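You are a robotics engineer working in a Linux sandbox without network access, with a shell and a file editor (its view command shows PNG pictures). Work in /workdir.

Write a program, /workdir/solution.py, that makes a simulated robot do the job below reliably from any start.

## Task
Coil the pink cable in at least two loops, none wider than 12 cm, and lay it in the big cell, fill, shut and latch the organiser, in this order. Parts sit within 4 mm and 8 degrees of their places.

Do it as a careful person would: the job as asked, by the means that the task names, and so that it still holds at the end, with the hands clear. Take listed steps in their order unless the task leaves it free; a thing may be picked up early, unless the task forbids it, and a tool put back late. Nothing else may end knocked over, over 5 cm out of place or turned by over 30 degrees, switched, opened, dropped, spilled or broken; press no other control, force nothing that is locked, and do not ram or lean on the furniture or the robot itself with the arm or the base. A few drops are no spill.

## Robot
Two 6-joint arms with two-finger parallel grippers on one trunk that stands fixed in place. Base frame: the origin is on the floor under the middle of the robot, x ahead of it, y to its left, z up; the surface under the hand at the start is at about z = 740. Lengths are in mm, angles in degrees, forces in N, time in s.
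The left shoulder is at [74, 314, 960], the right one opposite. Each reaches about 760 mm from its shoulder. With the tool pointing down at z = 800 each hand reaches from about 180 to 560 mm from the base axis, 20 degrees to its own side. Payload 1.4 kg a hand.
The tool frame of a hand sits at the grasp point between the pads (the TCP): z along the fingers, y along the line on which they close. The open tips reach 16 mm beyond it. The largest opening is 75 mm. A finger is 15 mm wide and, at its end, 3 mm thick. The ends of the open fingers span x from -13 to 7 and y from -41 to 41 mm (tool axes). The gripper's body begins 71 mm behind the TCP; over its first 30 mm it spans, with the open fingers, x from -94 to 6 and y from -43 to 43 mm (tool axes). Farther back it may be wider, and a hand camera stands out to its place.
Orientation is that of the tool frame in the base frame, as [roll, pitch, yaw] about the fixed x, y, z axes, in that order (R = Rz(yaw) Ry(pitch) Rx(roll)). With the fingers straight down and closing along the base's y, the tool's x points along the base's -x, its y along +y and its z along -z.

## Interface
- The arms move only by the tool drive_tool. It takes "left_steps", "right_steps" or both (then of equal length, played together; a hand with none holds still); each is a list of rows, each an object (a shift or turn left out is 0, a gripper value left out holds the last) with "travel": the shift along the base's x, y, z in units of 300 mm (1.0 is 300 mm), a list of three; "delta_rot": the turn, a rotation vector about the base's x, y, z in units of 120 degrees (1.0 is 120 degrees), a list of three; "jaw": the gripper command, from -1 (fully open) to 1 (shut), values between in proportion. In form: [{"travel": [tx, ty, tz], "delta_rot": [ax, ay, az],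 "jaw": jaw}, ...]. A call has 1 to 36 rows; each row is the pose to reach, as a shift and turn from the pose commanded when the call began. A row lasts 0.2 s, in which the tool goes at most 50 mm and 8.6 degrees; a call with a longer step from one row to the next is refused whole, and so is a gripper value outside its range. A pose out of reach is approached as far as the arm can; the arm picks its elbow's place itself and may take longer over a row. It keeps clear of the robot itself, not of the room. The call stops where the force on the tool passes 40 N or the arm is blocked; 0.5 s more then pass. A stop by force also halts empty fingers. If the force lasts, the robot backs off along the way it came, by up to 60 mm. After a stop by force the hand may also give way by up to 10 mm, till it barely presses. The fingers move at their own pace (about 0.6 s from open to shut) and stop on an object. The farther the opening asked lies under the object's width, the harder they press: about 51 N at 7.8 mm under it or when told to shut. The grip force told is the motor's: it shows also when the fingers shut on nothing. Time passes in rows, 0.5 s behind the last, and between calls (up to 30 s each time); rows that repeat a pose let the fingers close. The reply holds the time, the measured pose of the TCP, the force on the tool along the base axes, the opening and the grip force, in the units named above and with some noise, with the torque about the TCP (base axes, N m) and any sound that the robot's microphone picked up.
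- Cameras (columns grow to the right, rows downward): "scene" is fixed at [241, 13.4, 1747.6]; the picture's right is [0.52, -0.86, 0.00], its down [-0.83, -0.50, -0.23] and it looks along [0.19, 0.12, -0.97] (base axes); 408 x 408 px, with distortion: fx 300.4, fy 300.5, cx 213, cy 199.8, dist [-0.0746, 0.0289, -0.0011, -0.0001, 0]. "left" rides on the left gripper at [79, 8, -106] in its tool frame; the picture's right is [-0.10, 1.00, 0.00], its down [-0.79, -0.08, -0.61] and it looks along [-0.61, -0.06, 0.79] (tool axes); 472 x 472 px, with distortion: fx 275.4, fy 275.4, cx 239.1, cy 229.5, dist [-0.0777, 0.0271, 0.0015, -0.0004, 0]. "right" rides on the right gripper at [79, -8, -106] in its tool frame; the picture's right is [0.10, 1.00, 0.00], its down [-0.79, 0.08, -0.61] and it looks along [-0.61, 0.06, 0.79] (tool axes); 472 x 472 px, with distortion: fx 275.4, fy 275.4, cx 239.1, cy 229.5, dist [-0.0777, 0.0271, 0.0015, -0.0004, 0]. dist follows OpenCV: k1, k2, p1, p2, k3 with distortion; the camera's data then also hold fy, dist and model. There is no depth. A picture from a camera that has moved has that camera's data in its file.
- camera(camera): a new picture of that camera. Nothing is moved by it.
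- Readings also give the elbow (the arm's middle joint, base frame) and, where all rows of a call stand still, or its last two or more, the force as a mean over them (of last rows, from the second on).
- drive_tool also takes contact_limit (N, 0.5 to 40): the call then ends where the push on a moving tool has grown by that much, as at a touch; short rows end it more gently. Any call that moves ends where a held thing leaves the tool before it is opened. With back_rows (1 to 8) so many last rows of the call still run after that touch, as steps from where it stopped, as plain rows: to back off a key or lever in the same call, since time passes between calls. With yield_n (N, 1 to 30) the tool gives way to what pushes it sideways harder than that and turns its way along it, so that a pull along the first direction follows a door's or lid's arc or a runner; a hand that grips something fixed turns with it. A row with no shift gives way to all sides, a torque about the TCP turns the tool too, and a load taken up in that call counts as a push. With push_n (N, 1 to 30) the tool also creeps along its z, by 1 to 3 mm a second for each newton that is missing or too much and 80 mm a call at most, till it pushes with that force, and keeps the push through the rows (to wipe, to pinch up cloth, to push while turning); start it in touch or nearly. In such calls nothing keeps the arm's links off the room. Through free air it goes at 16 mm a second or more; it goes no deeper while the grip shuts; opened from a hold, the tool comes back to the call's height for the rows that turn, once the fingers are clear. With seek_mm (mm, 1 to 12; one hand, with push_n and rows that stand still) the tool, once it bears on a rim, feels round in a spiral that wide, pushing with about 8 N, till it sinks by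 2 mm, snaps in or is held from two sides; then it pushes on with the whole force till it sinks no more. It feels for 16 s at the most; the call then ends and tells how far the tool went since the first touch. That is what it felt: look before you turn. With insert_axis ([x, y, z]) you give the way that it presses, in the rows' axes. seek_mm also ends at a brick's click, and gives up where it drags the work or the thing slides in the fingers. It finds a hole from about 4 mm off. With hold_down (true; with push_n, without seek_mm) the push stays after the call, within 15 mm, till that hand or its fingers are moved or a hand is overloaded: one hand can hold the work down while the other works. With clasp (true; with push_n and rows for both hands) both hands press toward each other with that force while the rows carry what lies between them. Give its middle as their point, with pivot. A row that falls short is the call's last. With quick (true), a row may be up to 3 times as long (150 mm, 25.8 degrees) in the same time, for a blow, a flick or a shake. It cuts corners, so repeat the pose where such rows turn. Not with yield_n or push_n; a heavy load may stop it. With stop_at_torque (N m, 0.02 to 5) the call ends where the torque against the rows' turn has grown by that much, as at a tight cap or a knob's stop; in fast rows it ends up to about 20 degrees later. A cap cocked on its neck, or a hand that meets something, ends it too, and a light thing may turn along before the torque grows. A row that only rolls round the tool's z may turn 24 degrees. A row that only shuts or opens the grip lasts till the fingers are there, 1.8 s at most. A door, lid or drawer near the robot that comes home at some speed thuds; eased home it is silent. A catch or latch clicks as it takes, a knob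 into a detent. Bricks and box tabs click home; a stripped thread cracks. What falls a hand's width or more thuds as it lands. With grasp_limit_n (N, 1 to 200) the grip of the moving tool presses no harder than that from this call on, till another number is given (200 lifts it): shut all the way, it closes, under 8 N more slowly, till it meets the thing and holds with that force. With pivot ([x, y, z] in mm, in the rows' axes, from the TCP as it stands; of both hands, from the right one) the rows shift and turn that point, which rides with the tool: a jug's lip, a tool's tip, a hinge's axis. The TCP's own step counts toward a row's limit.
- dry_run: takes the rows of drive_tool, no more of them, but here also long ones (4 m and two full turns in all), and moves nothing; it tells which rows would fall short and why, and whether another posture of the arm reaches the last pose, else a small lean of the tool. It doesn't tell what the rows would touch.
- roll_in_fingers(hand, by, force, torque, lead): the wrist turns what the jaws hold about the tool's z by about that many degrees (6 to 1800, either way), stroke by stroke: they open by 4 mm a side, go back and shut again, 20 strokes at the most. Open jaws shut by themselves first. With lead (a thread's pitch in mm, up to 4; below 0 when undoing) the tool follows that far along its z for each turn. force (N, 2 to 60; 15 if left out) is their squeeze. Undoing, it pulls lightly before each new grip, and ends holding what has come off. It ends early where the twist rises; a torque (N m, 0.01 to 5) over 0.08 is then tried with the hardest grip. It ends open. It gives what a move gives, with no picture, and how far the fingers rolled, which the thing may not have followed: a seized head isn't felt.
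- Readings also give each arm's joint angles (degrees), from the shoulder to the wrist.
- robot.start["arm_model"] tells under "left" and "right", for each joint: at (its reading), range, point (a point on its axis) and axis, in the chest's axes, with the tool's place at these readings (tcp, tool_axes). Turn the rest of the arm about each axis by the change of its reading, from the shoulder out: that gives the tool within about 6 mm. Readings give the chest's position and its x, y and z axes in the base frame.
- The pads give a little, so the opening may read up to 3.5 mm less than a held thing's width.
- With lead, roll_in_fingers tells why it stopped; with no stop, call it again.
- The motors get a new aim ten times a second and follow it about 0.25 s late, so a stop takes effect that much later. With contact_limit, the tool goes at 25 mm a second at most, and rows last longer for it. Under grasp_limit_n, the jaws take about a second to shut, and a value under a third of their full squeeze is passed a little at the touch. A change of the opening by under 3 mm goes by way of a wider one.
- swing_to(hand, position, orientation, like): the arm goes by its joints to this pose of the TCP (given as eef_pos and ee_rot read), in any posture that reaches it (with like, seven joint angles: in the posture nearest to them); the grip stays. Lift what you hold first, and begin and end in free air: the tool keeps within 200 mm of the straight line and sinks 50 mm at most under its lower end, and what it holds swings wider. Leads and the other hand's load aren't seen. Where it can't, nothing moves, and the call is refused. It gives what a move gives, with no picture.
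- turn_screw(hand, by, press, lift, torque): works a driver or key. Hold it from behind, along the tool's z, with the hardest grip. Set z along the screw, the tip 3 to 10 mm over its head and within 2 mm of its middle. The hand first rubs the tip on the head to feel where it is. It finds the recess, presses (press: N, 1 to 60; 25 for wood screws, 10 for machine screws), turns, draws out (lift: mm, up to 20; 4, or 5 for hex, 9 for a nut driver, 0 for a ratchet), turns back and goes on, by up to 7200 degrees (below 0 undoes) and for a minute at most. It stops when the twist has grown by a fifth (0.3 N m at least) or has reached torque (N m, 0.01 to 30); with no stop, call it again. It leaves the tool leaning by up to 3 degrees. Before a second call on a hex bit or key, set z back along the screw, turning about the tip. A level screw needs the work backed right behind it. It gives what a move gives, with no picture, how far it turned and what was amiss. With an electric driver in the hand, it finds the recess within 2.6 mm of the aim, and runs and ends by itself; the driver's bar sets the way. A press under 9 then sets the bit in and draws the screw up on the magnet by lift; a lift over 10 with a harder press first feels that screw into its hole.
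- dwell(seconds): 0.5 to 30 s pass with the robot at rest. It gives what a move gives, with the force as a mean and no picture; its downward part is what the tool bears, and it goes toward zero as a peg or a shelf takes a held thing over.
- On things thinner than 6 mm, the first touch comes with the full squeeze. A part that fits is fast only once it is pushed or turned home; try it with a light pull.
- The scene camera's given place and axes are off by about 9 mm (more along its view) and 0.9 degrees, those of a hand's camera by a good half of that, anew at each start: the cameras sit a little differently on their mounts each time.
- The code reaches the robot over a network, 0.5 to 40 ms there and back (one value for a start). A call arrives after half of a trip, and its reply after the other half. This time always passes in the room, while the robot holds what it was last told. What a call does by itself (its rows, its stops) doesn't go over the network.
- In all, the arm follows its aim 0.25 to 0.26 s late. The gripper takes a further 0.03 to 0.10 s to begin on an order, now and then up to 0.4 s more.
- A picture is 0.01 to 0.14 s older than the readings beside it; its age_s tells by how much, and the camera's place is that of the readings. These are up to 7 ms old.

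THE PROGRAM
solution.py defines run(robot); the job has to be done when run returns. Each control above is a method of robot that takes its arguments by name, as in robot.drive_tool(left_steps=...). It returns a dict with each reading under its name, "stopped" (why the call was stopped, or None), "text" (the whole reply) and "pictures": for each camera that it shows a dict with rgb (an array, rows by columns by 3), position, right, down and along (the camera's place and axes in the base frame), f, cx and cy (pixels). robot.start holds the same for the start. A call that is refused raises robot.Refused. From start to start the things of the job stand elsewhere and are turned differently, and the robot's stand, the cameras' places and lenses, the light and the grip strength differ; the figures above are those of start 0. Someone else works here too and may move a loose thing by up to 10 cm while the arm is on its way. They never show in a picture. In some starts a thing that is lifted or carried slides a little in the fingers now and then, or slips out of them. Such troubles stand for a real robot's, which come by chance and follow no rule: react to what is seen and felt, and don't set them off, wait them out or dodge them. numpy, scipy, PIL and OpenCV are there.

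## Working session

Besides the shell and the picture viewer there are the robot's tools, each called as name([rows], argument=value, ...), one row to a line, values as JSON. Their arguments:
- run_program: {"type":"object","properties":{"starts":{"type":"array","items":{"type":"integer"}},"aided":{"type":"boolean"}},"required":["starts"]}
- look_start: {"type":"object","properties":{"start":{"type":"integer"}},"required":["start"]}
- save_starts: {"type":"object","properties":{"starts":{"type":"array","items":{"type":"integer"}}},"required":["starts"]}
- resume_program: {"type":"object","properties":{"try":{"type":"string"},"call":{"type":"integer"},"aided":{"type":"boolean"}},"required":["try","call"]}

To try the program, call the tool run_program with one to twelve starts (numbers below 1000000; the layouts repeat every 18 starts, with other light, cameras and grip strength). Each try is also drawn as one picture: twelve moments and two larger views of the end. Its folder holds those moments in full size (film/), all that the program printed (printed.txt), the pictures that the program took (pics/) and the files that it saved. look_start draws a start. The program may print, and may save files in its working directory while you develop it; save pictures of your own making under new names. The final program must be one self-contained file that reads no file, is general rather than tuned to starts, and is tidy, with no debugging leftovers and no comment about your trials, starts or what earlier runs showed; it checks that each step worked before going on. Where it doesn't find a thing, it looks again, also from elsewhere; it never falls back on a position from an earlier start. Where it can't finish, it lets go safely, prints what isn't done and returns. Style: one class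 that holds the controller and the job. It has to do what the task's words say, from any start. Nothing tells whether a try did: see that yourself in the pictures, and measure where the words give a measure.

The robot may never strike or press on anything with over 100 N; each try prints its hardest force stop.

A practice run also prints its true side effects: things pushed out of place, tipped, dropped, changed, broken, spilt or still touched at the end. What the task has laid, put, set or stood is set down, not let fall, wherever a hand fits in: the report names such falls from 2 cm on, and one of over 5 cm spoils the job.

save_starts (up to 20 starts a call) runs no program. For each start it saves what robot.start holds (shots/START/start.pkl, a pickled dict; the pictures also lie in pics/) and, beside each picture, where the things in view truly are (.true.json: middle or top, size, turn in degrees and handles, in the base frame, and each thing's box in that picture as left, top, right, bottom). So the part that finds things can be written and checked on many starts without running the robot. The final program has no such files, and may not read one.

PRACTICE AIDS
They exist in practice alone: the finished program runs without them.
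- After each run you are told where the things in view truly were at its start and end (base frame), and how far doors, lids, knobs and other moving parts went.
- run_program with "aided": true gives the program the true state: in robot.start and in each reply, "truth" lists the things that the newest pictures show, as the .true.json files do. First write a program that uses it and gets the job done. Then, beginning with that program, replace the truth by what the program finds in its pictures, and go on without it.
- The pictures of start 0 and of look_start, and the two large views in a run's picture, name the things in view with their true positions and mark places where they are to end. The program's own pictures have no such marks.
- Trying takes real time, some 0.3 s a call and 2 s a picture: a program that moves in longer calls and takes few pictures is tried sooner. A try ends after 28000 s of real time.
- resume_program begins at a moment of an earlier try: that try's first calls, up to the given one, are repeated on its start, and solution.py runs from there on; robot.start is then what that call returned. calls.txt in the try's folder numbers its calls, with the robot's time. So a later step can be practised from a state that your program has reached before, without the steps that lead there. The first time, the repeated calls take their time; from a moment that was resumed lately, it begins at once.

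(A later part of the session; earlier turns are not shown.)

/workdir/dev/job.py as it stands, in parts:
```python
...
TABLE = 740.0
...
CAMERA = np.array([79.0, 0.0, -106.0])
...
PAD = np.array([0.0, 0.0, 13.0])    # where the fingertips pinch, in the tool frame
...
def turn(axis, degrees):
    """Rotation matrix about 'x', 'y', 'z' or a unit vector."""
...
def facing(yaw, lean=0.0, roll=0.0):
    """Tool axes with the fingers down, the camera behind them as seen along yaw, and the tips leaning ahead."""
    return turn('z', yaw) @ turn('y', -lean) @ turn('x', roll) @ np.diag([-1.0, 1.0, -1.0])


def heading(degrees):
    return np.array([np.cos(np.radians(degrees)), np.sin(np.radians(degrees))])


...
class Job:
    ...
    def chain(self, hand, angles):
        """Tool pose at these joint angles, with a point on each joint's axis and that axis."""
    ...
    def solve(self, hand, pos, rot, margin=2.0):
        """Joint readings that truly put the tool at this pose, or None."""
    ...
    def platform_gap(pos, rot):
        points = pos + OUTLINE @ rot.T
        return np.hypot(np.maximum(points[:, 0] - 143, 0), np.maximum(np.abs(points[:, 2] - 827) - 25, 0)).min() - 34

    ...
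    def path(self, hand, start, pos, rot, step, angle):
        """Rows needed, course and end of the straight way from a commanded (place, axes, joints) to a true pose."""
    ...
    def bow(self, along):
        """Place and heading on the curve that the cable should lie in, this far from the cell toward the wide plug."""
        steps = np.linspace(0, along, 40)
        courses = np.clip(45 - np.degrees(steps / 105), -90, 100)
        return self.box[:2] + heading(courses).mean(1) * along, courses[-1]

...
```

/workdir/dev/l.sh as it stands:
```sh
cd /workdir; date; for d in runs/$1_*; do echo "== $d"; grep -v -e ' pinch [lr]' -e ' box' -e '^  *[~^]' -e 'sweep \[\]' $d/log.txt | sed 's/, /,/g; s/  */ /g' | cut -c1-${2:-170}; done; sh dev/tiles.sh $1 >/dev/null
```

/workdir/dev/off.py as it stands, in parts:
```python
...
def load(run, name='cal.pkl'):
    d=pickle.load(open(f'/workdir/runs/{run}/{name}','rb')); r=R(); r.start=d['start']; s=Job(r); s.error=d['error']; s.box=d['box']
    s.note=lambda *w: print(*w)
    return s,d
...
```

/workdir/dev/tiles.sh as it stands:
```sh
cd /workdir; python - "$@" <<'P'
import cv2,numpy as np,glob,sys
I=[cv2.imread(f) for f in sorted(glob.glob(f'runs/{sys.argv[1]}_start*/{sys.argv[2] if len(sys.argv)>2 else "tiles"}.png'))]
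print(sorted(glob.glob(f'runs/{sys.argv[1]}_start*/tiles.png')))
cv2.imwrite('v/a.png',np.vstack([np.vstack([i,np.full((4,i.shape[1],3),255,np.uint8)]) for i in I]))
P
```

run_program(starts=[0,2,4,6,8,9,10,13], aided=true)

```text
start 0: the program ran to its end; ended at 81 s after 54 calls; force stops 0; side effects: guest lead is still touched; picture: runs/048_start0/film.png
truly, at the start (base frame, mm): pink cable middle [443.0, -170.0, 742.0]; big cell top [400.0, 96.0, 742.0], turned -81.0 degrees; guest cable organiser middle [393.0, 128.0, 753.0], turned -81.0 degrees; strapped white cable middle [416.0, 199.0, 752.0], turned -81.0 degrees; strapped white cable middle [454.0, 375.0, 750.0], turned -124.0 degrees; organiser lid middle [524.0, 148.0, 751.0], turned to 188.4 degrees (shut 0.0, open 200.0); wide pink plug middle [600.0, -125.0, 744.0], turned -85.0 degrees
truly, at the end (base frame, mm): pink cable middle [445.0, -169.0, 742.0]; big cell top [400.0, 96.0, 742.0], turned -81.0 degrees; guest cable organiser middle [393.0, 128.0, 753.0], turned -81.0 degrees; strapped white cable middle [416.0, 199.0, 752.0], turned -81.0 degrees; strapped white cable middle [454.0, 375.0, 750.0], turned -124.0 degrees; wide pink plug middle [600.0, -125.0, 744.0], turned -85.0 degrees; small pink plug middle [605.0, -185.0, 743.0], turned -85.0 degrees; organiser lid middle [524.0, 148.0, 751.0], turned to 188.4 degrees (shut 0.0, open 200.0)
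truly, parts that move: organiser lid turns from 0 (shut) to 200 (open) degrees: 188.4 at the start, 188.4 to 188.4 on the way, 188.4 at the end; left organiser latch turns from 0 (shut) to 110 (open) degrees: 88 at the start, 88 to 88 on the way, 88 at the end; right organiser latch turns from 0 (shut) to 110 (open) degrees: 88 at the start, 88 to 88 on the way, 88 at the end
EXC

start 2: the program ran to its end; ended at 150 s after 102 calls; force stops 0; side effects: guest lead c is still touched; picture: runs/048_start2/film.png
truly, at the start (base frame, mm): pink cable middle [352.0, -336.0, 742.0]; big cell top [382.0, 11.0, 742.0], turned -81.0 degrees; guest cable organiser middle [375.0, 43.0, 753.0], turned -81.0 degrees; strapped white cable middle [397.0, 115.0, 752.0], turned -81.0 degrees; strapped white cable middle [335.0, 274.0, 750.0], turned -89.0 degrees; organiser lid middle [505.0, 65.0, 751.0], turned to 188.4 degrees (shut 0.0, open 200.0); wide pink plug middle [490.0, -249.0, 744.0], turned -68.0 degrees; small pink plug middle [512.0, -305.0, 743.0], turned -68.0 degrees; leaflet middle [709.0, -5.0, 873.0], turned -105.0 degrees
truly, at the end (base frame, mm): pink cable middle [442.0, -142.0, 751.0]; big cell top [382.0, 11.0, 742.0], turned -81.0 degrees; guest cable organiser middle [375.0, 43.0, 753.0], turned -81.0 degrees; strapped white cable middle [397.0, 115.0, 752.0], turned -81.0 degrees; strapped white cable middle [335.0, 274.0, 750.0], turned -89.0 degrees; small pink plug middle [450.0, -136.0, 743.0], turned -6.0 degrees; wide pink plug middle [536.0, -181.0, 744.0], turned -147.0 degrees; organiser lid middle [505.0, 65.0, 751.0], turned to 188.4 degrees (shut 0.0, open 200.0); leaflet middle [709.0, -5.0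, 873.0], turned -105.0 degrees
truly, parts that move: organiser lid turns from 0 (shut) to 200 (open) degrees: 188.4 at the start, 188.4 to 188.4 on the way, 188.4 at the end; left organiser latch turns from 0 (shut) to 110 (open) degrees: 88 at the start, 88 to 88 on the way, 88 at the end; right organiser latch turns from 0 (shut) to 110 (open) degrees: 88 at the start, 88 to 88 on the way, 88 at the end
EXC

start 4: the program ran to its end; ended at 274 s after 206 calls; force stops 0; side effects: guest lead is still touched; picture: runs/048_start4/film.png
truly, at the start (base frame, mm): pink cable middle [302.0, -409.0, 742.0]; big cell top [332.0, -38.0, 742.0], turned -90.0 degrees; guest cable organiser middle [330.0, -5.0, 753.0], turned -90.0 degrees; strapped white cable middle [363.0, 62.0, 752.0], turned -90.0 degrees; strapped white cable middle [431.0, 209.0, 750.0], turned 94.0 degrees; wide pink plug middle [448.0, -336.0, 744.0], turned -74.0 degrees; organiser lid middle [462.0, -4.0, 751.0], turned to 188.4 degrees (shut 0.0, open 200.0); small pink plug middle [464.0, -394.0, 743.0], turned -74.0 degrees; leaflet middle [710.0, -20.0, 873.0], turned -85.0 degrees
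truly, at the end (base frame, mm): pink cable middle [323.0, -96.0, 755.0]; big cell top [332.0, -38.0, 742.0], turned -90.0 degrees; guest cable organiser middle [330.0, -5.0, 753.0], turned -90.0 degrees; strapped white cable middle [363.0, 62.0, 752.0], turned -90.0 degrees; strapped white cable middle [431.0, 209.0, 750.0], turned 94.0 degrees; wide pink plug middle [310.0, -14.0, 750.0], turned 103.0 degrees; organiser lid middle [462.0, -4.0, 751.0], turned to 188.4 degrees (shut 0.0, open 200.0); small pink plug middle [435.0, -199.0, 746.0], turned -38.0 degrees; right organiser latch middle [536.0, -60.0, 743.0], turned to 88.3 degrees (shut 0.0, open 110.0); leaflet middle [710.0, -20.0, 873.0], turned -85.0 degrees
truly, parts that move: organiser lid turns from 0 (shut) to 200 (open) degrees: 188.4 at the start, 188.4 to 188.4 on the way, 188.4 at the end; left organiser latch turns from 0 (shut) to 110 (open) degrees: 88 at the start, 88 to 88.2 on the way, 88.2 at the end; right organiser latch turns from 0 (shut) to 110 (open) degrees: 88 at the start, 88 to 88.3 on the way, 88.3 at the end

start 6: the program ran to its end; ended at 127 s after 84 calls; force stops 0; side effects: none; picture: runs/048_start6/film.png
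truly, at the start (base frame, mm): pink cable middle [392.0, -352.0, 742.0]; big cell top [322.0, -91.0, 742.0], turned -100.0 degrees; guest cable organiser middle [327.0, -58.0, 753.0], turned -100.0 degrees; strapped white cable middle [371.0, 2.0, 752.0], turned -100.0 degrees; strapped white cable middle [527.0, 115.0, 750.0], turned 58.0 degrees; organiser lid middle [457.0, -82.0, 751.0], turned to 188.4 degrees (shut 0.0, open 200.0); wide pink plug middle [545.0, -359.0, 744.0], turned -122.0 degrees; small pink plug middle [513.0, -410.0, 743.0], turned -122.0 degrees
truly, at the end (base frame, mm): pink cable middle [392.0, -263.0, 751.0]; big cell top [322.0, -91.0, 742.0], turned -100.0 degrees; guest cable organiser middle [327.0, -58.0, 753.0], turned -100.0 degrees; strapped white cable middle [371.0, 2.0, 752.0], turned -100.0 degrees; strapped white cable middle [527.0, 115.0, 750.0], turned 58.0 degrees; organiser lid middle [457.0, -82.0, 751.0], turned to 188.4 degrees (shut 0.0, open 200.0); right organiser latch middle [519.0, -150.0, 743.0], turned to 88.0 degrees (shut 0.0, open 110.0); wide pink plug middle [488.0, -285.0, 745.0], turned -160.0 degrees; small pink plug middle [513.0, -412.0, 743.0], turned -142.0 degrees
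truly, parts that move: organiser lid turns from 0 (shut) to 200 (open) degrees: 188.4 at the start, 188.4 to 188.4 on the way, 188.4 at the end; left organiser latch turns from 0 (shut) to 110 (open) degrees: 88 at the start, 88 to 88 on the way, 88 at the end; right organiser latch turns from 0 (shut) to 110 (open) degrees: 88 at the start, 88 to 88 on the way, 88 at the end
EXC

start 8: the program ran to its end; ended at 242 s after 161 calls; force stops 0; side effects: guest lead is still touched; picture: runs/048_start8/film.png
truly, at the start (base frame, mm): pink cable middle [297.0, -239.0, 742.0]; big cell top [295.0, -10.0, 742.0], turned -89.0 degrees; guest cable organiser middle [293.0, 24.0, 753.0], turned -89.0 degrees; strapped white cable middle [325.0, 91.0, 752.0], turned -89.0 degrees; strapped white cable middle [456.0, 313.0, 750.0], turned -127.0 degrees; wide pink plug middle [427.0, -209.0, 744.0], turned -94.0 degrees; small pink plug middle [423.0, -269.0, 743.0], turned -94.0 degrees; organiser lid middle [425.0, 25.0, 751.0], turned to 188.4 degrees (shut 0.0, open 200.0); leaflet middle [688.0, 48.0, 873.0], turned -91.0 degrees
truly, at the end (base frame, mm): pink cable middle [280.0, -8.0, 762.0]; big cell top [295.0, -10.0, 742.0], turned -89.0 degrees; guest cable organiser middle [293.0, 24.0, 753.0], turned -89.0 degrees; strapped white cable middle [325.0, 91.0, 752.0], turned -89.0 degrees; strapped white cable middle [456.0, 313.0, 750.0], turned -127.0 degrees; wide pink plug middle [347.0, -24.0, 757.0], turned -140.0 degrees; small pink plug middle [274.0, -61.0, 752.0], turned -96.0 degrees; organiser lid middle [425.0, 25.0, 751.0], turned to 188.4 degrees (shut 0.0, open 200.0); leaflet middle [688.0, 48.0, 873.0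], turned -91.0 degrees
truly, parts that move: organiser lid turns from 0 (shut) to 200 (open) degrees: 188.4 at the start, 188.4 to 188.4 on the way, 188.4 at the end; left organiser latch turns from 0 (shut) to 110 (open) degrees: 88 at the start, 88 to 88.1 on the way, 88.1 at the end; right organiser latch turns from 0 (shut) to 110 (open) degrees: 88 at the start, 88 to 88.1 on the way, 88.1 at the end

start 9: the program ran to its end; ended at 103 s after 60 calls; force stops 0; side effects: none; picture: runs/048_start9/film.png
truly, at the start (base frame, mm): pink cable middle [311.0, -261.0, 742.0]; big cell top [240.0, 100.0, 742.0], turned -124.0 degrees; guest cable organiser middle [258.0, 129.0, 753.0], turned -124.0 degrees; strapped white cable middle [323.0, 165.0, 752.0], turned -124.0 degrees; strapped white cable middle [355.0, 325.0, 750.0], turned 33.0 degrees; right organiser latch middle [396.0, -33.0, 743.0], turned to 88.0 degrees (shut 0.0, open 110.0); organiser lid middle [367.0, 55.0, 751.0], turned to 188.4 degrees (shut 0.0, open 200.0); wide pink plug middle [451.0, -177.0, 744.0], turned -70.0 degrees
truly, at the end (base frame, mm): pink cable middle [268.0, -13.0, 749.0]; big cell top [240.0, 100.0, 742.0], turned -124.0 degrees; guest cable organiser middle [258.0, 129.0, 753.0], turned -124.0 degrees; strapped white cable middle [323.0, 165.0, 752.0], turned -124.0 degrees; strapped white cable middle [356.0, 326.0, 750.0], turned 32.0 degrees; wide pink plug middle [340.0, 293.0, 753.0], turned -3.0 degrees; organiser lid middle [367.0, 55.0, 751.0], turned to 188.4 degrees (shut 0.0, open 200.0); left organiser latch middle [459.0, 60.0, 743.0], turned to 88.0 degrees (shut 0.0, open 110.0); right organiser latch middle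 [396.0, -33.0, 743.0], turned to 88.0 degrees (shut 0.0, open 110.0)
truly, parts that move: right organiser latch turns from 0 (shut) to 110 (open) degrees: 88 at the start, 88 to 88 on the way, 88 at the end; organiser lid turns from 0 (shut) to 200 (open) degrees: 188.4 at the start, 188.4 to 188.4 on the way, 188.4 at the end; left organiser latch turns from 0 (shut) to 110 (open) degrees: 88 at the start, 88 to 88 on the way, 88 at the end
EXC

start 10: the program ran to its end; ended at 77 s after 50 calls; force stops 0; side effects: none; picture: runs/048_start10/film.png
truly, at the start (base frame, mm): pink cable middle [365.0, -256.0, 742.0]; big cell top [355.0, 145.0, 742.0], turned -67.0 degrees; guest cable organiser middle [340.0, 175.0, 753.0], turned -67.0 degrees; strapped white cable middle [345.0, 250.0, 752.0], turned -67.0 degrees; strapped white cable middle [280.0, 367.0, 750.0], turned 134.0 degrees; organiser lid middle [462.0, 226.0, 751.0], turned to 188.4 degrees (shut 0.0, open 200.0); wide pink plug middle [511.0, -184.0, 744.0], turned -74.0 degrees; small pink plug middle [527.0, -242.0, 743.0], turned -75.0 degrees
truly, at the end (base frame, mm): pink cable middle [365.0, -256.0, 742.0]; big cell top [355.0, 145.0, 742.0], turned -67.0 degrees; guest cable organiser middle [340.0, 175.0, 753.0], turned -67.0 degrees; strapped white cable middle [345.0, 250.0, 752.0], turned -67.0 degrees; strapped white cable middle [280.0, 367.0, 750.0], turned 134.0 degrees; wide pink plug middle [511.0, -184.0, 744.0], turned -74.0 degrees; small pink plug middle [527.0, -242.0, 743.0], turned -75.0 degrees
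truly, parts that move: organiser lid turns from 0 (shut) to 200 (open) degrees: 188.4 at the start, 188.4 to 188.4 on the way, 188.4 at the end; left organiser latch turns from 0 (shut) to 110 (open) degrees: 88 at the start, 88 to 88 on the way, 88 at the end; right organiser latch turns from 0 (shut) to 110 (open) degrees: 88 at the start, 88 to 88 on the way, 88 at the end
EXC

start 13: the program ran to its end; ended at 90 s after 56 calls; force stops 0; side effects: none; picture: runs/048_start13/film.png
truly, at the start (base frame, mm): pink cable middle [277.0, -136.0, 742.0]; big cell top [363.0, 90.0, 742.0], turned -100.0 degrees; guest cable organiser middle [366.0, 123.0, 753.0], turned -100.0 degrees; strapped white cable middle [410.0, 183.0, 752.0], turned -100.0 degrees; strapped white cable middle [439.0, 411.0, 750.0], turned 117.0 degrees; small pink plug middle [364.0, -117.0, 743.0], turned -127.0 degrees; wide pink plug middle [401.0, -70.0, 744.0], turned -127.0 degrees; organiser lid middle [497.0, 101.0, 751.0], turned to 188.4 degrees (shut 0.0, open 200.0)
truly, at the end (base frame, mm): pink cable middle [329.0, -22.0, 754.0]; big cell top [363.0, 90.0, 742.0], turned -100.0 degrees; guest cable organiser middle [366.0, 123.0, 753.0], turned -100.0 degrees; strapped white cable middle [410.0, 183.0, 752.0], turned -100.0 degrees; strapped white cable middle [439.0, 411.0, 750.0], turned 117.0 degrees; wide pink plug middle [504.0, 230.0, 750.0], turned -68.0 degrees; organiser lid middle [497.0, 101.0, 751.0], turned to 188.4 degrees (shut 0.0, open 200.0); left organiser latch middle [578.0, 143.0, 743.0], turned to 88.0 degrees (shut 0.0, open 110.0); leaflet middle [719.0, 193.0, 873.0], turned -75.0 degrees; right organiser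 latch middle [560.0, 33.0, 743.0], turned to 88.0 degrees (shut 0.0, open 110.0); small pink plug middle [385.0, -106.0, 743.0], turned -133.0 degrees
truly, parts that move: organiser lid turns from 0 (shut) to 200 (open) degrees: 188.4 at the start, 188.4 to 188.4 on the way, 188.4 at the end; left organiser latch turns from 0 (shut) to 110 (open) degrees: 88 at the start, 88 to 88 on the way, 88 at the end; right organiser latch turns from 0 (shut) to 110 (open) degrees: 88 at the start, 88 to 88 on the way, 88 at the end
EXC
```

```bash
cd /workdir; sh dev/l.sh 048 130
```

```text
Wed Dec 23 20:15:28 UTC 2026
== runs/048_start0
59.8 cable [ 590. -123.] 7 17 0
63.2 left grip (-36,array([ -66.2,-230.7]),array([ 93., 63.,-12.]))
71.3 strand [ 324.2 -133.6] 93 0.64 (array([ 326.2,-133.5, 745.5]),)
73.5 short: 41 ['left hand out of reach,approached as far as the arm can: row 5 (row 5: joint 4 at its end (1 is at the shoulder);
74.2 short: 83 ['left hand out of reach,approached as far as the arm can: row 1 (row 1: joint 4 at its end (1 is at the shoulder);
79.6 short: 55 ["left hand out of reach,approached as far as the arm can: row 1 (row 1: the arm can't take that pose from this pos
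80.7 itch = s.take_middle()
 File "solution.py",line 720,in take_middle
 self.let_go('left')
 File "solution.py",line 828,in let_go
 self.move(hand,pos - 70 * rot[:,2] if rot[2,2] < -0.8 else pos + [0,0,70],step=25)
 File "solution.py",line 250,in move
 return self.drive({hand: (pos,rot)},**options)
 File "solution.py",line 221,in drive
 paths = {hand: self.path(hand,last[hand],np.array(aim[0],float),aim[1],step,angle)
 File "solution.py",line 205,in path
 raise self.Failed(f'the {hand} hand cannot reach {np.round(pos)}')
<run_path>.Job.Failed: the left hand cannot reach [ 311. -135. 830.]

== runs/048_start10
58.9 cable [ 504. -183.] 16 16 0
62.3 left grip (-80,array([-113.7,-328.4]),array([ 78., 48.,-12.]))
72.9 strand [ 234.9 -180.1] 78 0.55 (array([ 239.9,-180.8, 743. ]),)
74.9 short: 36 ['left hand out of reach,approached as far as the arm can: row 5 (row 5: joint 4 at its end (1 is at the shoulder);
75.6 short: 78 ['left hand out of reach,approached as far as the arm can: row 1 (row 1: joint 4 at its end (1 is at the shoulder);
77.3 ine 678,in pinch_strand
 self.pinch(hand,point,rot,28,TABLE + 2 * (self.in_cell(point) > 0))
 File "solution.py",line 287,in pinch
 self.move(hand,pos - lag - [0,0,deeper],step=5,hold=1)
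 File "solution.py",line 250,in move
 return self.drive({hand: (pos,rot)},**options)
 File "solution.py",line 221,in drive
 paths = {hand: self.path(hand,last[hand],np.array(aim[0],float),aim[1],step,angle)
 File "solution.py",line 205,in path
 raise self.Failed(f'the {hand} hand cannot reach {np.round(pos)}')
<run_path>.Job.Failed: the left hand cannot reach [ 245. -187. 750.]

== runs/048_start13
63.0 cable [385. -73.] -37 17 3
66.2 left grip (-208,array([-149.3,-105.3]),array([ 41., 41.,-12.]))
79.3 grip [ 30. -159.] -37 yaw -37 0 14.4
79.3 far [ 40.9 155.5]
79.3 sweep [(60,-32,-40)] (-37,-24,-32) (60,-32,-40)
87.0 sweep [(10,-32,-32)] (10,-32,-32) (-90,0,0)
89.1 short: 168 ['right hand out of reach,approached as far as the arm can: row 2 (row 2: the arm is stretched; short by 8.0 mm an
90.3 ^^^^^^^^^^^^^^^^^^^^^^^^^
 File "solution.py",line 737,in fetch
 self.let_go('right')
 File "solution.py",line 828,in let_go
 self.move(hand,pos - 70 * rot[:,2] if rot[2,2] < -0.8 else pos + [0,0,70],step=25)
 File "solution.py",line 250,in move
 return self.drive({hand: (pos,rot)},**options)
 File "solution.py",line 221,in drive
 paths = {hand: self.path(hand,last[hand],np.array(aim[0],float),aim[1],step,angle)
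 File "solution.py",line 205,in path
 raise self.Failed(f'the {hand} hand cannot reach {np.round(pos)}')
<run_path>.Job.Failed: the right hand cannot reach [ 405. 225. 1077.]

== runs/048_start2
68.4 cable [ 479. -258.] 22 16 0
71.2 left grip (-144,array([-142.3,-241.1]),array([ 44., 44.,-12.]))
83.0 grip [ 102. -264.] 21 yaw 21 24 14.1
83.0 far [ 50. 190.]
111.5 cable [ 531. -184.] -56 17 0
114.3 left grip (0,array([ -48. ,-116.4]),array([67.,37.,12.]))
119.7 strand [ 329.4 -108.5] 67 0.59 (array([ 328.5,-108.1, 765.5]),)
121.3 short: 32 ['left hand out of reach,approached as far as the arm can: row 4 (row 4: joint 4 at its end (1 is at the shoulder)
127.9 anchor 45 42 0 12
130.6 anchor 55 42 0 12
141.6 grip [ 137. -322.] -19 yaw -19 36 9.8
141.6 stroke 1 pointing 341 can 330
148.5 turned to 495 [ 60. -160.]
149.6 ~~~~~~^^^^^^^^^^^^^^^
 File "solution.py",line 863,in lobe
 self.let_go('right')
 File "solution.py",line 828,in let_go
 self.move(hand,pos - 70 * rot[:,2] if rot[2,2] < -0.8 else pos + [0,0,70],step=25)
 File "solution.py",line 250,in move
 return self.drive({hand: (pos,rot)},**options)
 File "solution.py",line 221,in drive
 paths = {hand: self.path(hand,last[hand],np.array(aim[0],float),aim[1],step,angle)
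 File "solution.py",line 205,in path
 raise self.Failed(f'the {hand} hand cannot reach {np.round(pos)}')
<run_path>.Job.Failed: the right hand cannot reach [ 472. -166. 820.]

== runs/048_start4
66.8 cable [ 452. -332.] 17 16 0
69.3 left grip None
83.1 grip [ 115. -299.] 17 yaw 17 12 14.3
83.1 far [ 50. 190.]
110.6 cable [ 503. -231.] -58 17 0
113.2 left grip (0,array([ -34.1,-112.8]),array([61.,46.,12.]))
118.8 strand [ 304.5 -145.9] 61 0.58 (array([ 306.3,-146.7, 768. ]),)
120.1 short: 57 ['left hand out of reach,approached as far as the arm can: row 2 (row 2: joint 4 at its end (1 is at the shoulder)
120.8 short: 87 ['left hand out of reach,approached as far as the arm can: row 1 (row 1: joint 4 at its end (1 is at the shoulder)
125.3 anchor 45 42 -8 12
129.9 anchor 55 34 -8 12
142.3 grip [ 125. -323.] -110 yaw -110 0 9.9
142.3 stroke 1 pointing 250 can 330
151.5 turned to 492 [ 60. -160.]
200.4 B False
203.0 anchor 8 42 0 12
203.9 short: 37 ["left hand out of reach,approached as far as the arm can: row 2 (row 2: the arm would meet the robot's body; shor
216.4 grip [ 144. -170.] -26 yaw 134 -12 14.5
216.4 stroke -1 pointing -46 can 274
224.2 turned to -275 [ 40. -160.]
239.7 grip [ 29. -150.] 153 yaw 146 -12 6.7
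255.4 grip [ 32. -144.] 151 yaw 144 -12 14.5
255.4 stroke -1 pointing -216 can 454
258.0 anchor 24 42 -8 12
258.7 short: 23 ["left hand out of reach,approached as far as the arm can: row 1 (row 1: the arm would meet the robot's body; shor
268.1 laid 460
270.1 A True
== runs/048_start6
66.1 cable [ 529. -364.] -32 17 0
68.5 left grip None
86.3 grip [ 216. -270.] -32 yaw -32 36 14.0
86.3 far [ 50. 190.]
115.2 cable [ 476. -287.] -73 17 0
117.6 left grip (-60,array([ 6.7,-60.6]),array([ 69., 39.,-12.]))
124.9 strand [ 316.6 -154. ] 69 0.59 (array([ 323.6,-157.9, 758. ]),)
126.6 short: 56 ['left hand out of reach,approached as far as the arm can: row 4 (row 4: joint 4 at its end (1 is at the shoulder)
127.3 short: 94 ['left hand out of reach,approached as far as the arm can: row 1 (row 1: joint 4 at its end (1 is at the shoulder)
127.3 est
 pitch = s.take_middle()
 File "solution.py",line 714,in take_middle
 if self.pinch_strand('left',line[k],course,yaw,lean):
 File "solution.py",line 682,in pinch_strand
 self.move(hand,pos - lag,step=15,hold=1)
 File "solution.py",line 250,in move
 return self.drive({hand: (pos,rot)},**options)
 File "solution.py",line 221,in drive
 paths = {hand: self.path(hand,last[hand],np.array(aim[0],float),aim[1],step,angle)
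 File "solution.py",line 205,in path
 raise self.Failed(f'the {hand} hand cannot reach {np.round(pos)}')
<run_path>.Job.Failed: the left hand cannot reach [ 326. -156. 767.]

== runs/048_start8
68.2 cable [ 419. -213.] -5 15 0
71.0 left grip (-68,array([ -94.8,-157.6]),array([ 66., 36.,-12.]))
77.1 strand [ 199.9 -168.4] 66 0.56 (array([ 205.8,-169.3, 743. ]),)
109.4 cable [ 428. -239.] -46 16 0
112.3 left grip (0,array([ 12.1,-11. ]),array([ 40., 40.,-12.]))
117.1 strand [306.9 -21.8] 40 0.67 (array([305.6,-20.3,770.5]),)
124.4 anchor 45 42 0 -12
127.0 anchor 55 42 -16 -12
140.7 grip [ 99. -258.] -88 yaw -88 0 9.9
140.7 stroke 1 pointing 272 can 337
148.6 turned to 498 [ 60. -160.]
167.0 grip [ 67. -141.] 112 yaw -68 0 10.1
167.0 stroke 1 pointing 472 can 517
169.6 anchor 8 42 0 -12
179.9 laid 490
182.2 B True
185.2 anchor 8 42 0 -12
198.8 grip [ 123. -201.] -44 yaw 136 -12 14.5
198.8 stroke -1 pointing -44 can 267
206.7 turned to -269 [ 40. -160.]
222.6 grip [ 30. -147.] 153 yaw 153 -12 15.8
222.6 stroke -1 pointing -207 can 447
225.3 anchor 24 42 0 -12
235.8 laid 460
237.9 A True
== runs/048_start9
82.9 cable [ 443. -173.] 20 16 0
86.0 left grip (-128,array([ -41.1,-260.4]),array([ 54., 24.,-12.]))
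95.4 grip [ 208. -278.] 21 yaw 21 0 14.3
95.4 far [ 50. 190.]
95.4 sweep [(58,-16,-40),(60,-16,-48)] (21,-16,-32) (60,-16,-48)
102.3 short: 165 ['right hand out of reach,approached as far as the arm can: row 2 (row 2: the arm is stretched; short by 7.0 mm a
103.4 ^^^^^^^^^^^^^^^^^^^^^^^^^
 File "solution.py",line 737,in fetch
 self.let_go('right')
 File "solution.py",line 828,in let_go
 self.move(hand,pos - 70 * rot[:,2] if rot[2,2] < -0.8 else pos + [0,0,70],step=25)
 File "solution.py",line 250,in move
 return self.drive({hand: (pos,rot)},**options)
 File "solution.py",line 221,in drive
 paths = {hand: self.path(hand,last[hand],np.array(aim[0],float),aim[1],step,angle)
 File "solution.py",line 205,in path
 raise self.Failed(f'the {hand} hand cannot reach {np.round(pos)}')
<run_path>.Job.Failed: the right hand cannot reach [ 296. 273. 1080.]
```

View /workdir/v/a.png

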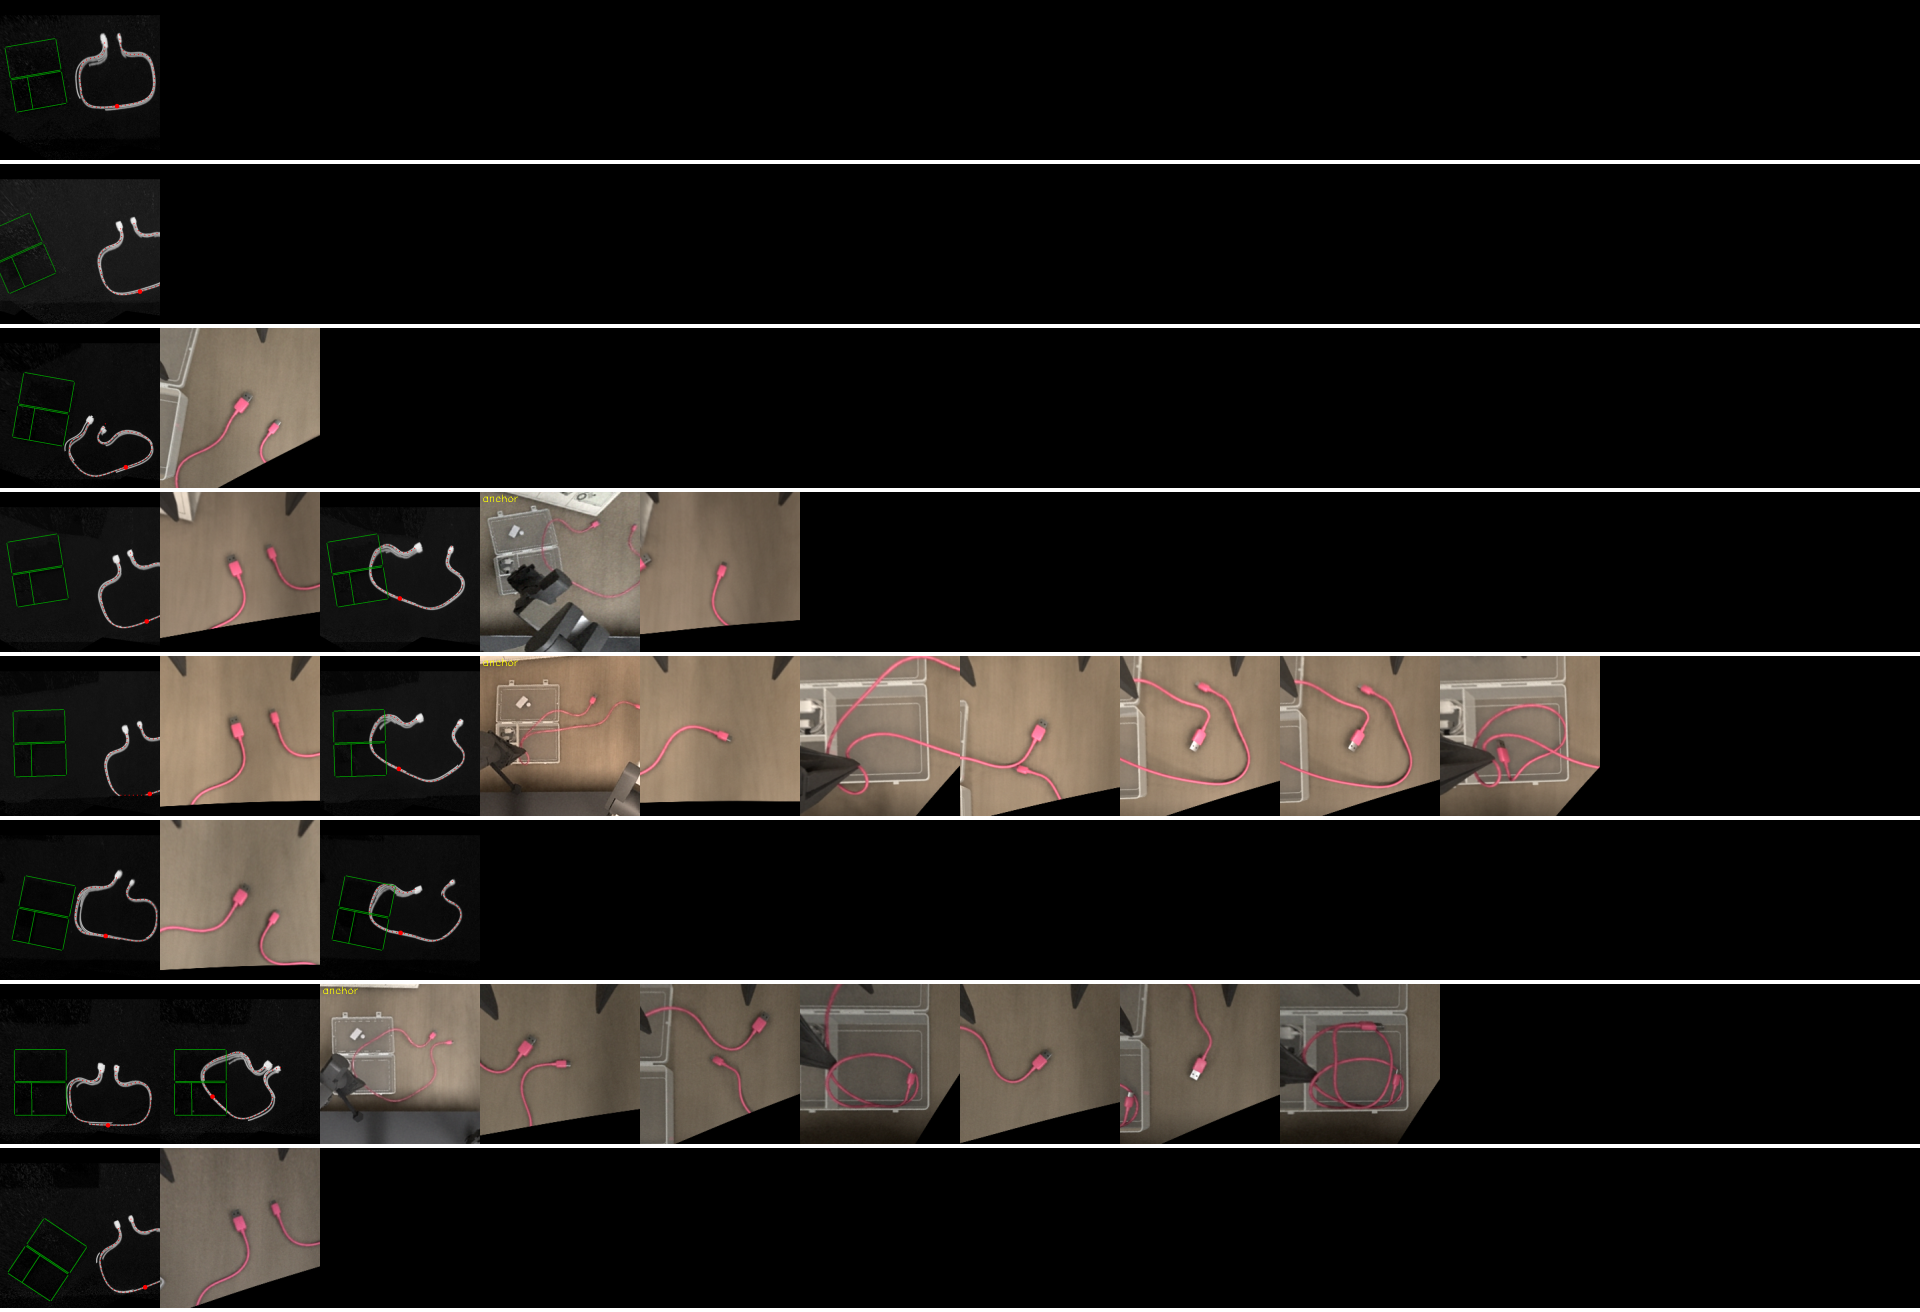

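```bash
cd /workdir
grep -h "meet the robot" runs/048_start4/log.txt | cut -c1-420; grep -h stretched runs/048_start13/log.txt | cut -c1-300; tail -9 v/pA.txt | cut -c1-700
cat > /tmp/a.py <<'E'
import sys; sys.path.insert(0,'/workdir/dev')
from off import *
import time
s,d=load('048_start4')
a=s.arm['right']; print(a['range'].T); print(a['points']); print(a['at'], a['tcp'])
for e in range(0,181,15):
    q=a['at'].copy(); q[2]=e; p,r,P,A=s.chain('right',q); print(e, round(np.linalg.norm(P[3]-P[1])),end=' | ')
t=time.time()
for k in range(20): s.solve('right',np.array([350,-200,800.]),facing(k))
print((time.time()-t)/20)
t=time.time()
for k in range(20): s.solve('right',np.array([850,-200,800.]),facing(k))
print((time.time()-t)/20)
for yaw,more in ((8,0),(24,-8),(45,-8)):
    point = np.r_[s.box[:2] + 52 * heading(yaw + 90), TABLE + 34]
    rot = turn(np.r_[heading(yaw), 0], -42) @ facing(yaw, 12 + more); pos=point-rot@PAD
    q=s.solve('left',pos,rot); p,r,P,A=s.chain('left',q); print(q, s.platform_gap(pos,rot), s.platform_gap(p,r), p+r@CAMERA, P[3:])
E
python /tmp/a.py
```

```text
203.9 short: 37 ["left hand out of reach, approached as far as the arm can: row 2 (row 2: the arm would meet the robot's body; short by 4.0 mm and 4.0 degrees)", "left joints allow a turn about the tool's z of: [0.0, -20.0]"]
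258.7 short: 23 ["left hand out of reach, approached as far as the arm can: row 1 (row 1: the arm would meet the robot's body; short by 7.0 mm and 7.0 degrees)", "left joints allow a turn about the tool's z of: [0.0, -20.0]"]
89.1 short: 168 ['right hand out of reach, approached as far as the arm can: row 2 (row 2: the arm is stretched; short by 8.0 mm and 4.0 degrees)', "right joints allow a turn about the tool's z of: [20.0, -120.0]"]
2.5 t1.42 w122 | 4.3 t1.45 w121 | 5.8 t1.45 w139 | 4.9 t1.44 w135 | 4.4 t1.48 w132 | 5.0 t1.41 w132 | 6.1 t1.46 w143 | 4.1 t1.46 w129 | 4.6 t1.44 w139 | 2.9 t1.46 w124 | 7.4 t1.43 w140 | 5.5 t1.40 w139 | 2.9 t1.42 w121 | 4.0 t1.42 w132 | 3.1 t1.44 w124 | 3.0 t1.47 w128 | 4.1 t1.48 w127 | 3.0 t1.43 w127 | 5.5 t1.45 w129 | 5.1 t1.42 w136 | 6.3 t1.41 w143 | 8.2 t1.46 w141 | 3.9 t1.49 w130 | 4.0 t1.45 w134 | 3.7 t1.47 w128 | 4.5 t1.43 w138 | 4.5 t1.39 w121 | 4.5 t1.47 w127 | 4.5 t1.45 w134 | 5.5 t1.40 w140
[  55.   33.   13. -162.]
[[  -7.  -35.  273.  232.]
 [  23.  -35.  283.   71.]
 [ -15.  -28.  208.   12.]
 [ -19.  -55.  153.   51.]
 [ -94.  -25.  110.   29.]
 [-103.  -21.   77.    6.]
 [ -14.  -31.   20.    2.]]
[[-148.  -88.    2.  -88.    2. -118.]
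 [ 173.  118.  175.   88.  178.  118.]]
[[  60.1 -300.   919.2]
 [  79.2 -294.1  960.1]
 [ 143.9 -274.1 1215.3]
 [ 384.3 -199.9 1197.7]
 [ 421.9 -188.3 1123.6]
 [ 383.9 -199.8 1088.4]]
[17.1 14.9 92.9 72.4 89.6 17.2] [ 339.3 -199.1  957.6]
0 513 | 15 516 | 30 511 | 45 497 | 60 475 | 75 444 | 90 406 | 105 361 | 120 310 | 135 253 | 150 193 | 165 129 | 180 63 | 0.0008331656455993653
0.009874999523162842
[ 33.   28.3 137.7 -24.7  68.3  52.4] 27.06614731559685 25.567804030597948 [219.2  62.  849.2] [[280.4 156.7 969.6]
 [345.1 114.6 936.5]
 [329.3 109.3 886.2]]
[ 36.   26.7 142.3 -28.6  73.4  66.6] 14.042825004615935 12.38751619960216 [204.8  39.9 859. ] [[257.7 156.5 966.9]
 [320.5 110.8 934.9]
 [307.3 108.  883.7]]
[ 48.2  24.  149.7 -35.9  95.3  91.9] -6.849800677215484 -9.169294411456633 [182.7 -12.6 859.4] [[202.7 140.3 964.5]
 [255.3  81.3 936.2]
 [254.   87.7 883.7]]
```

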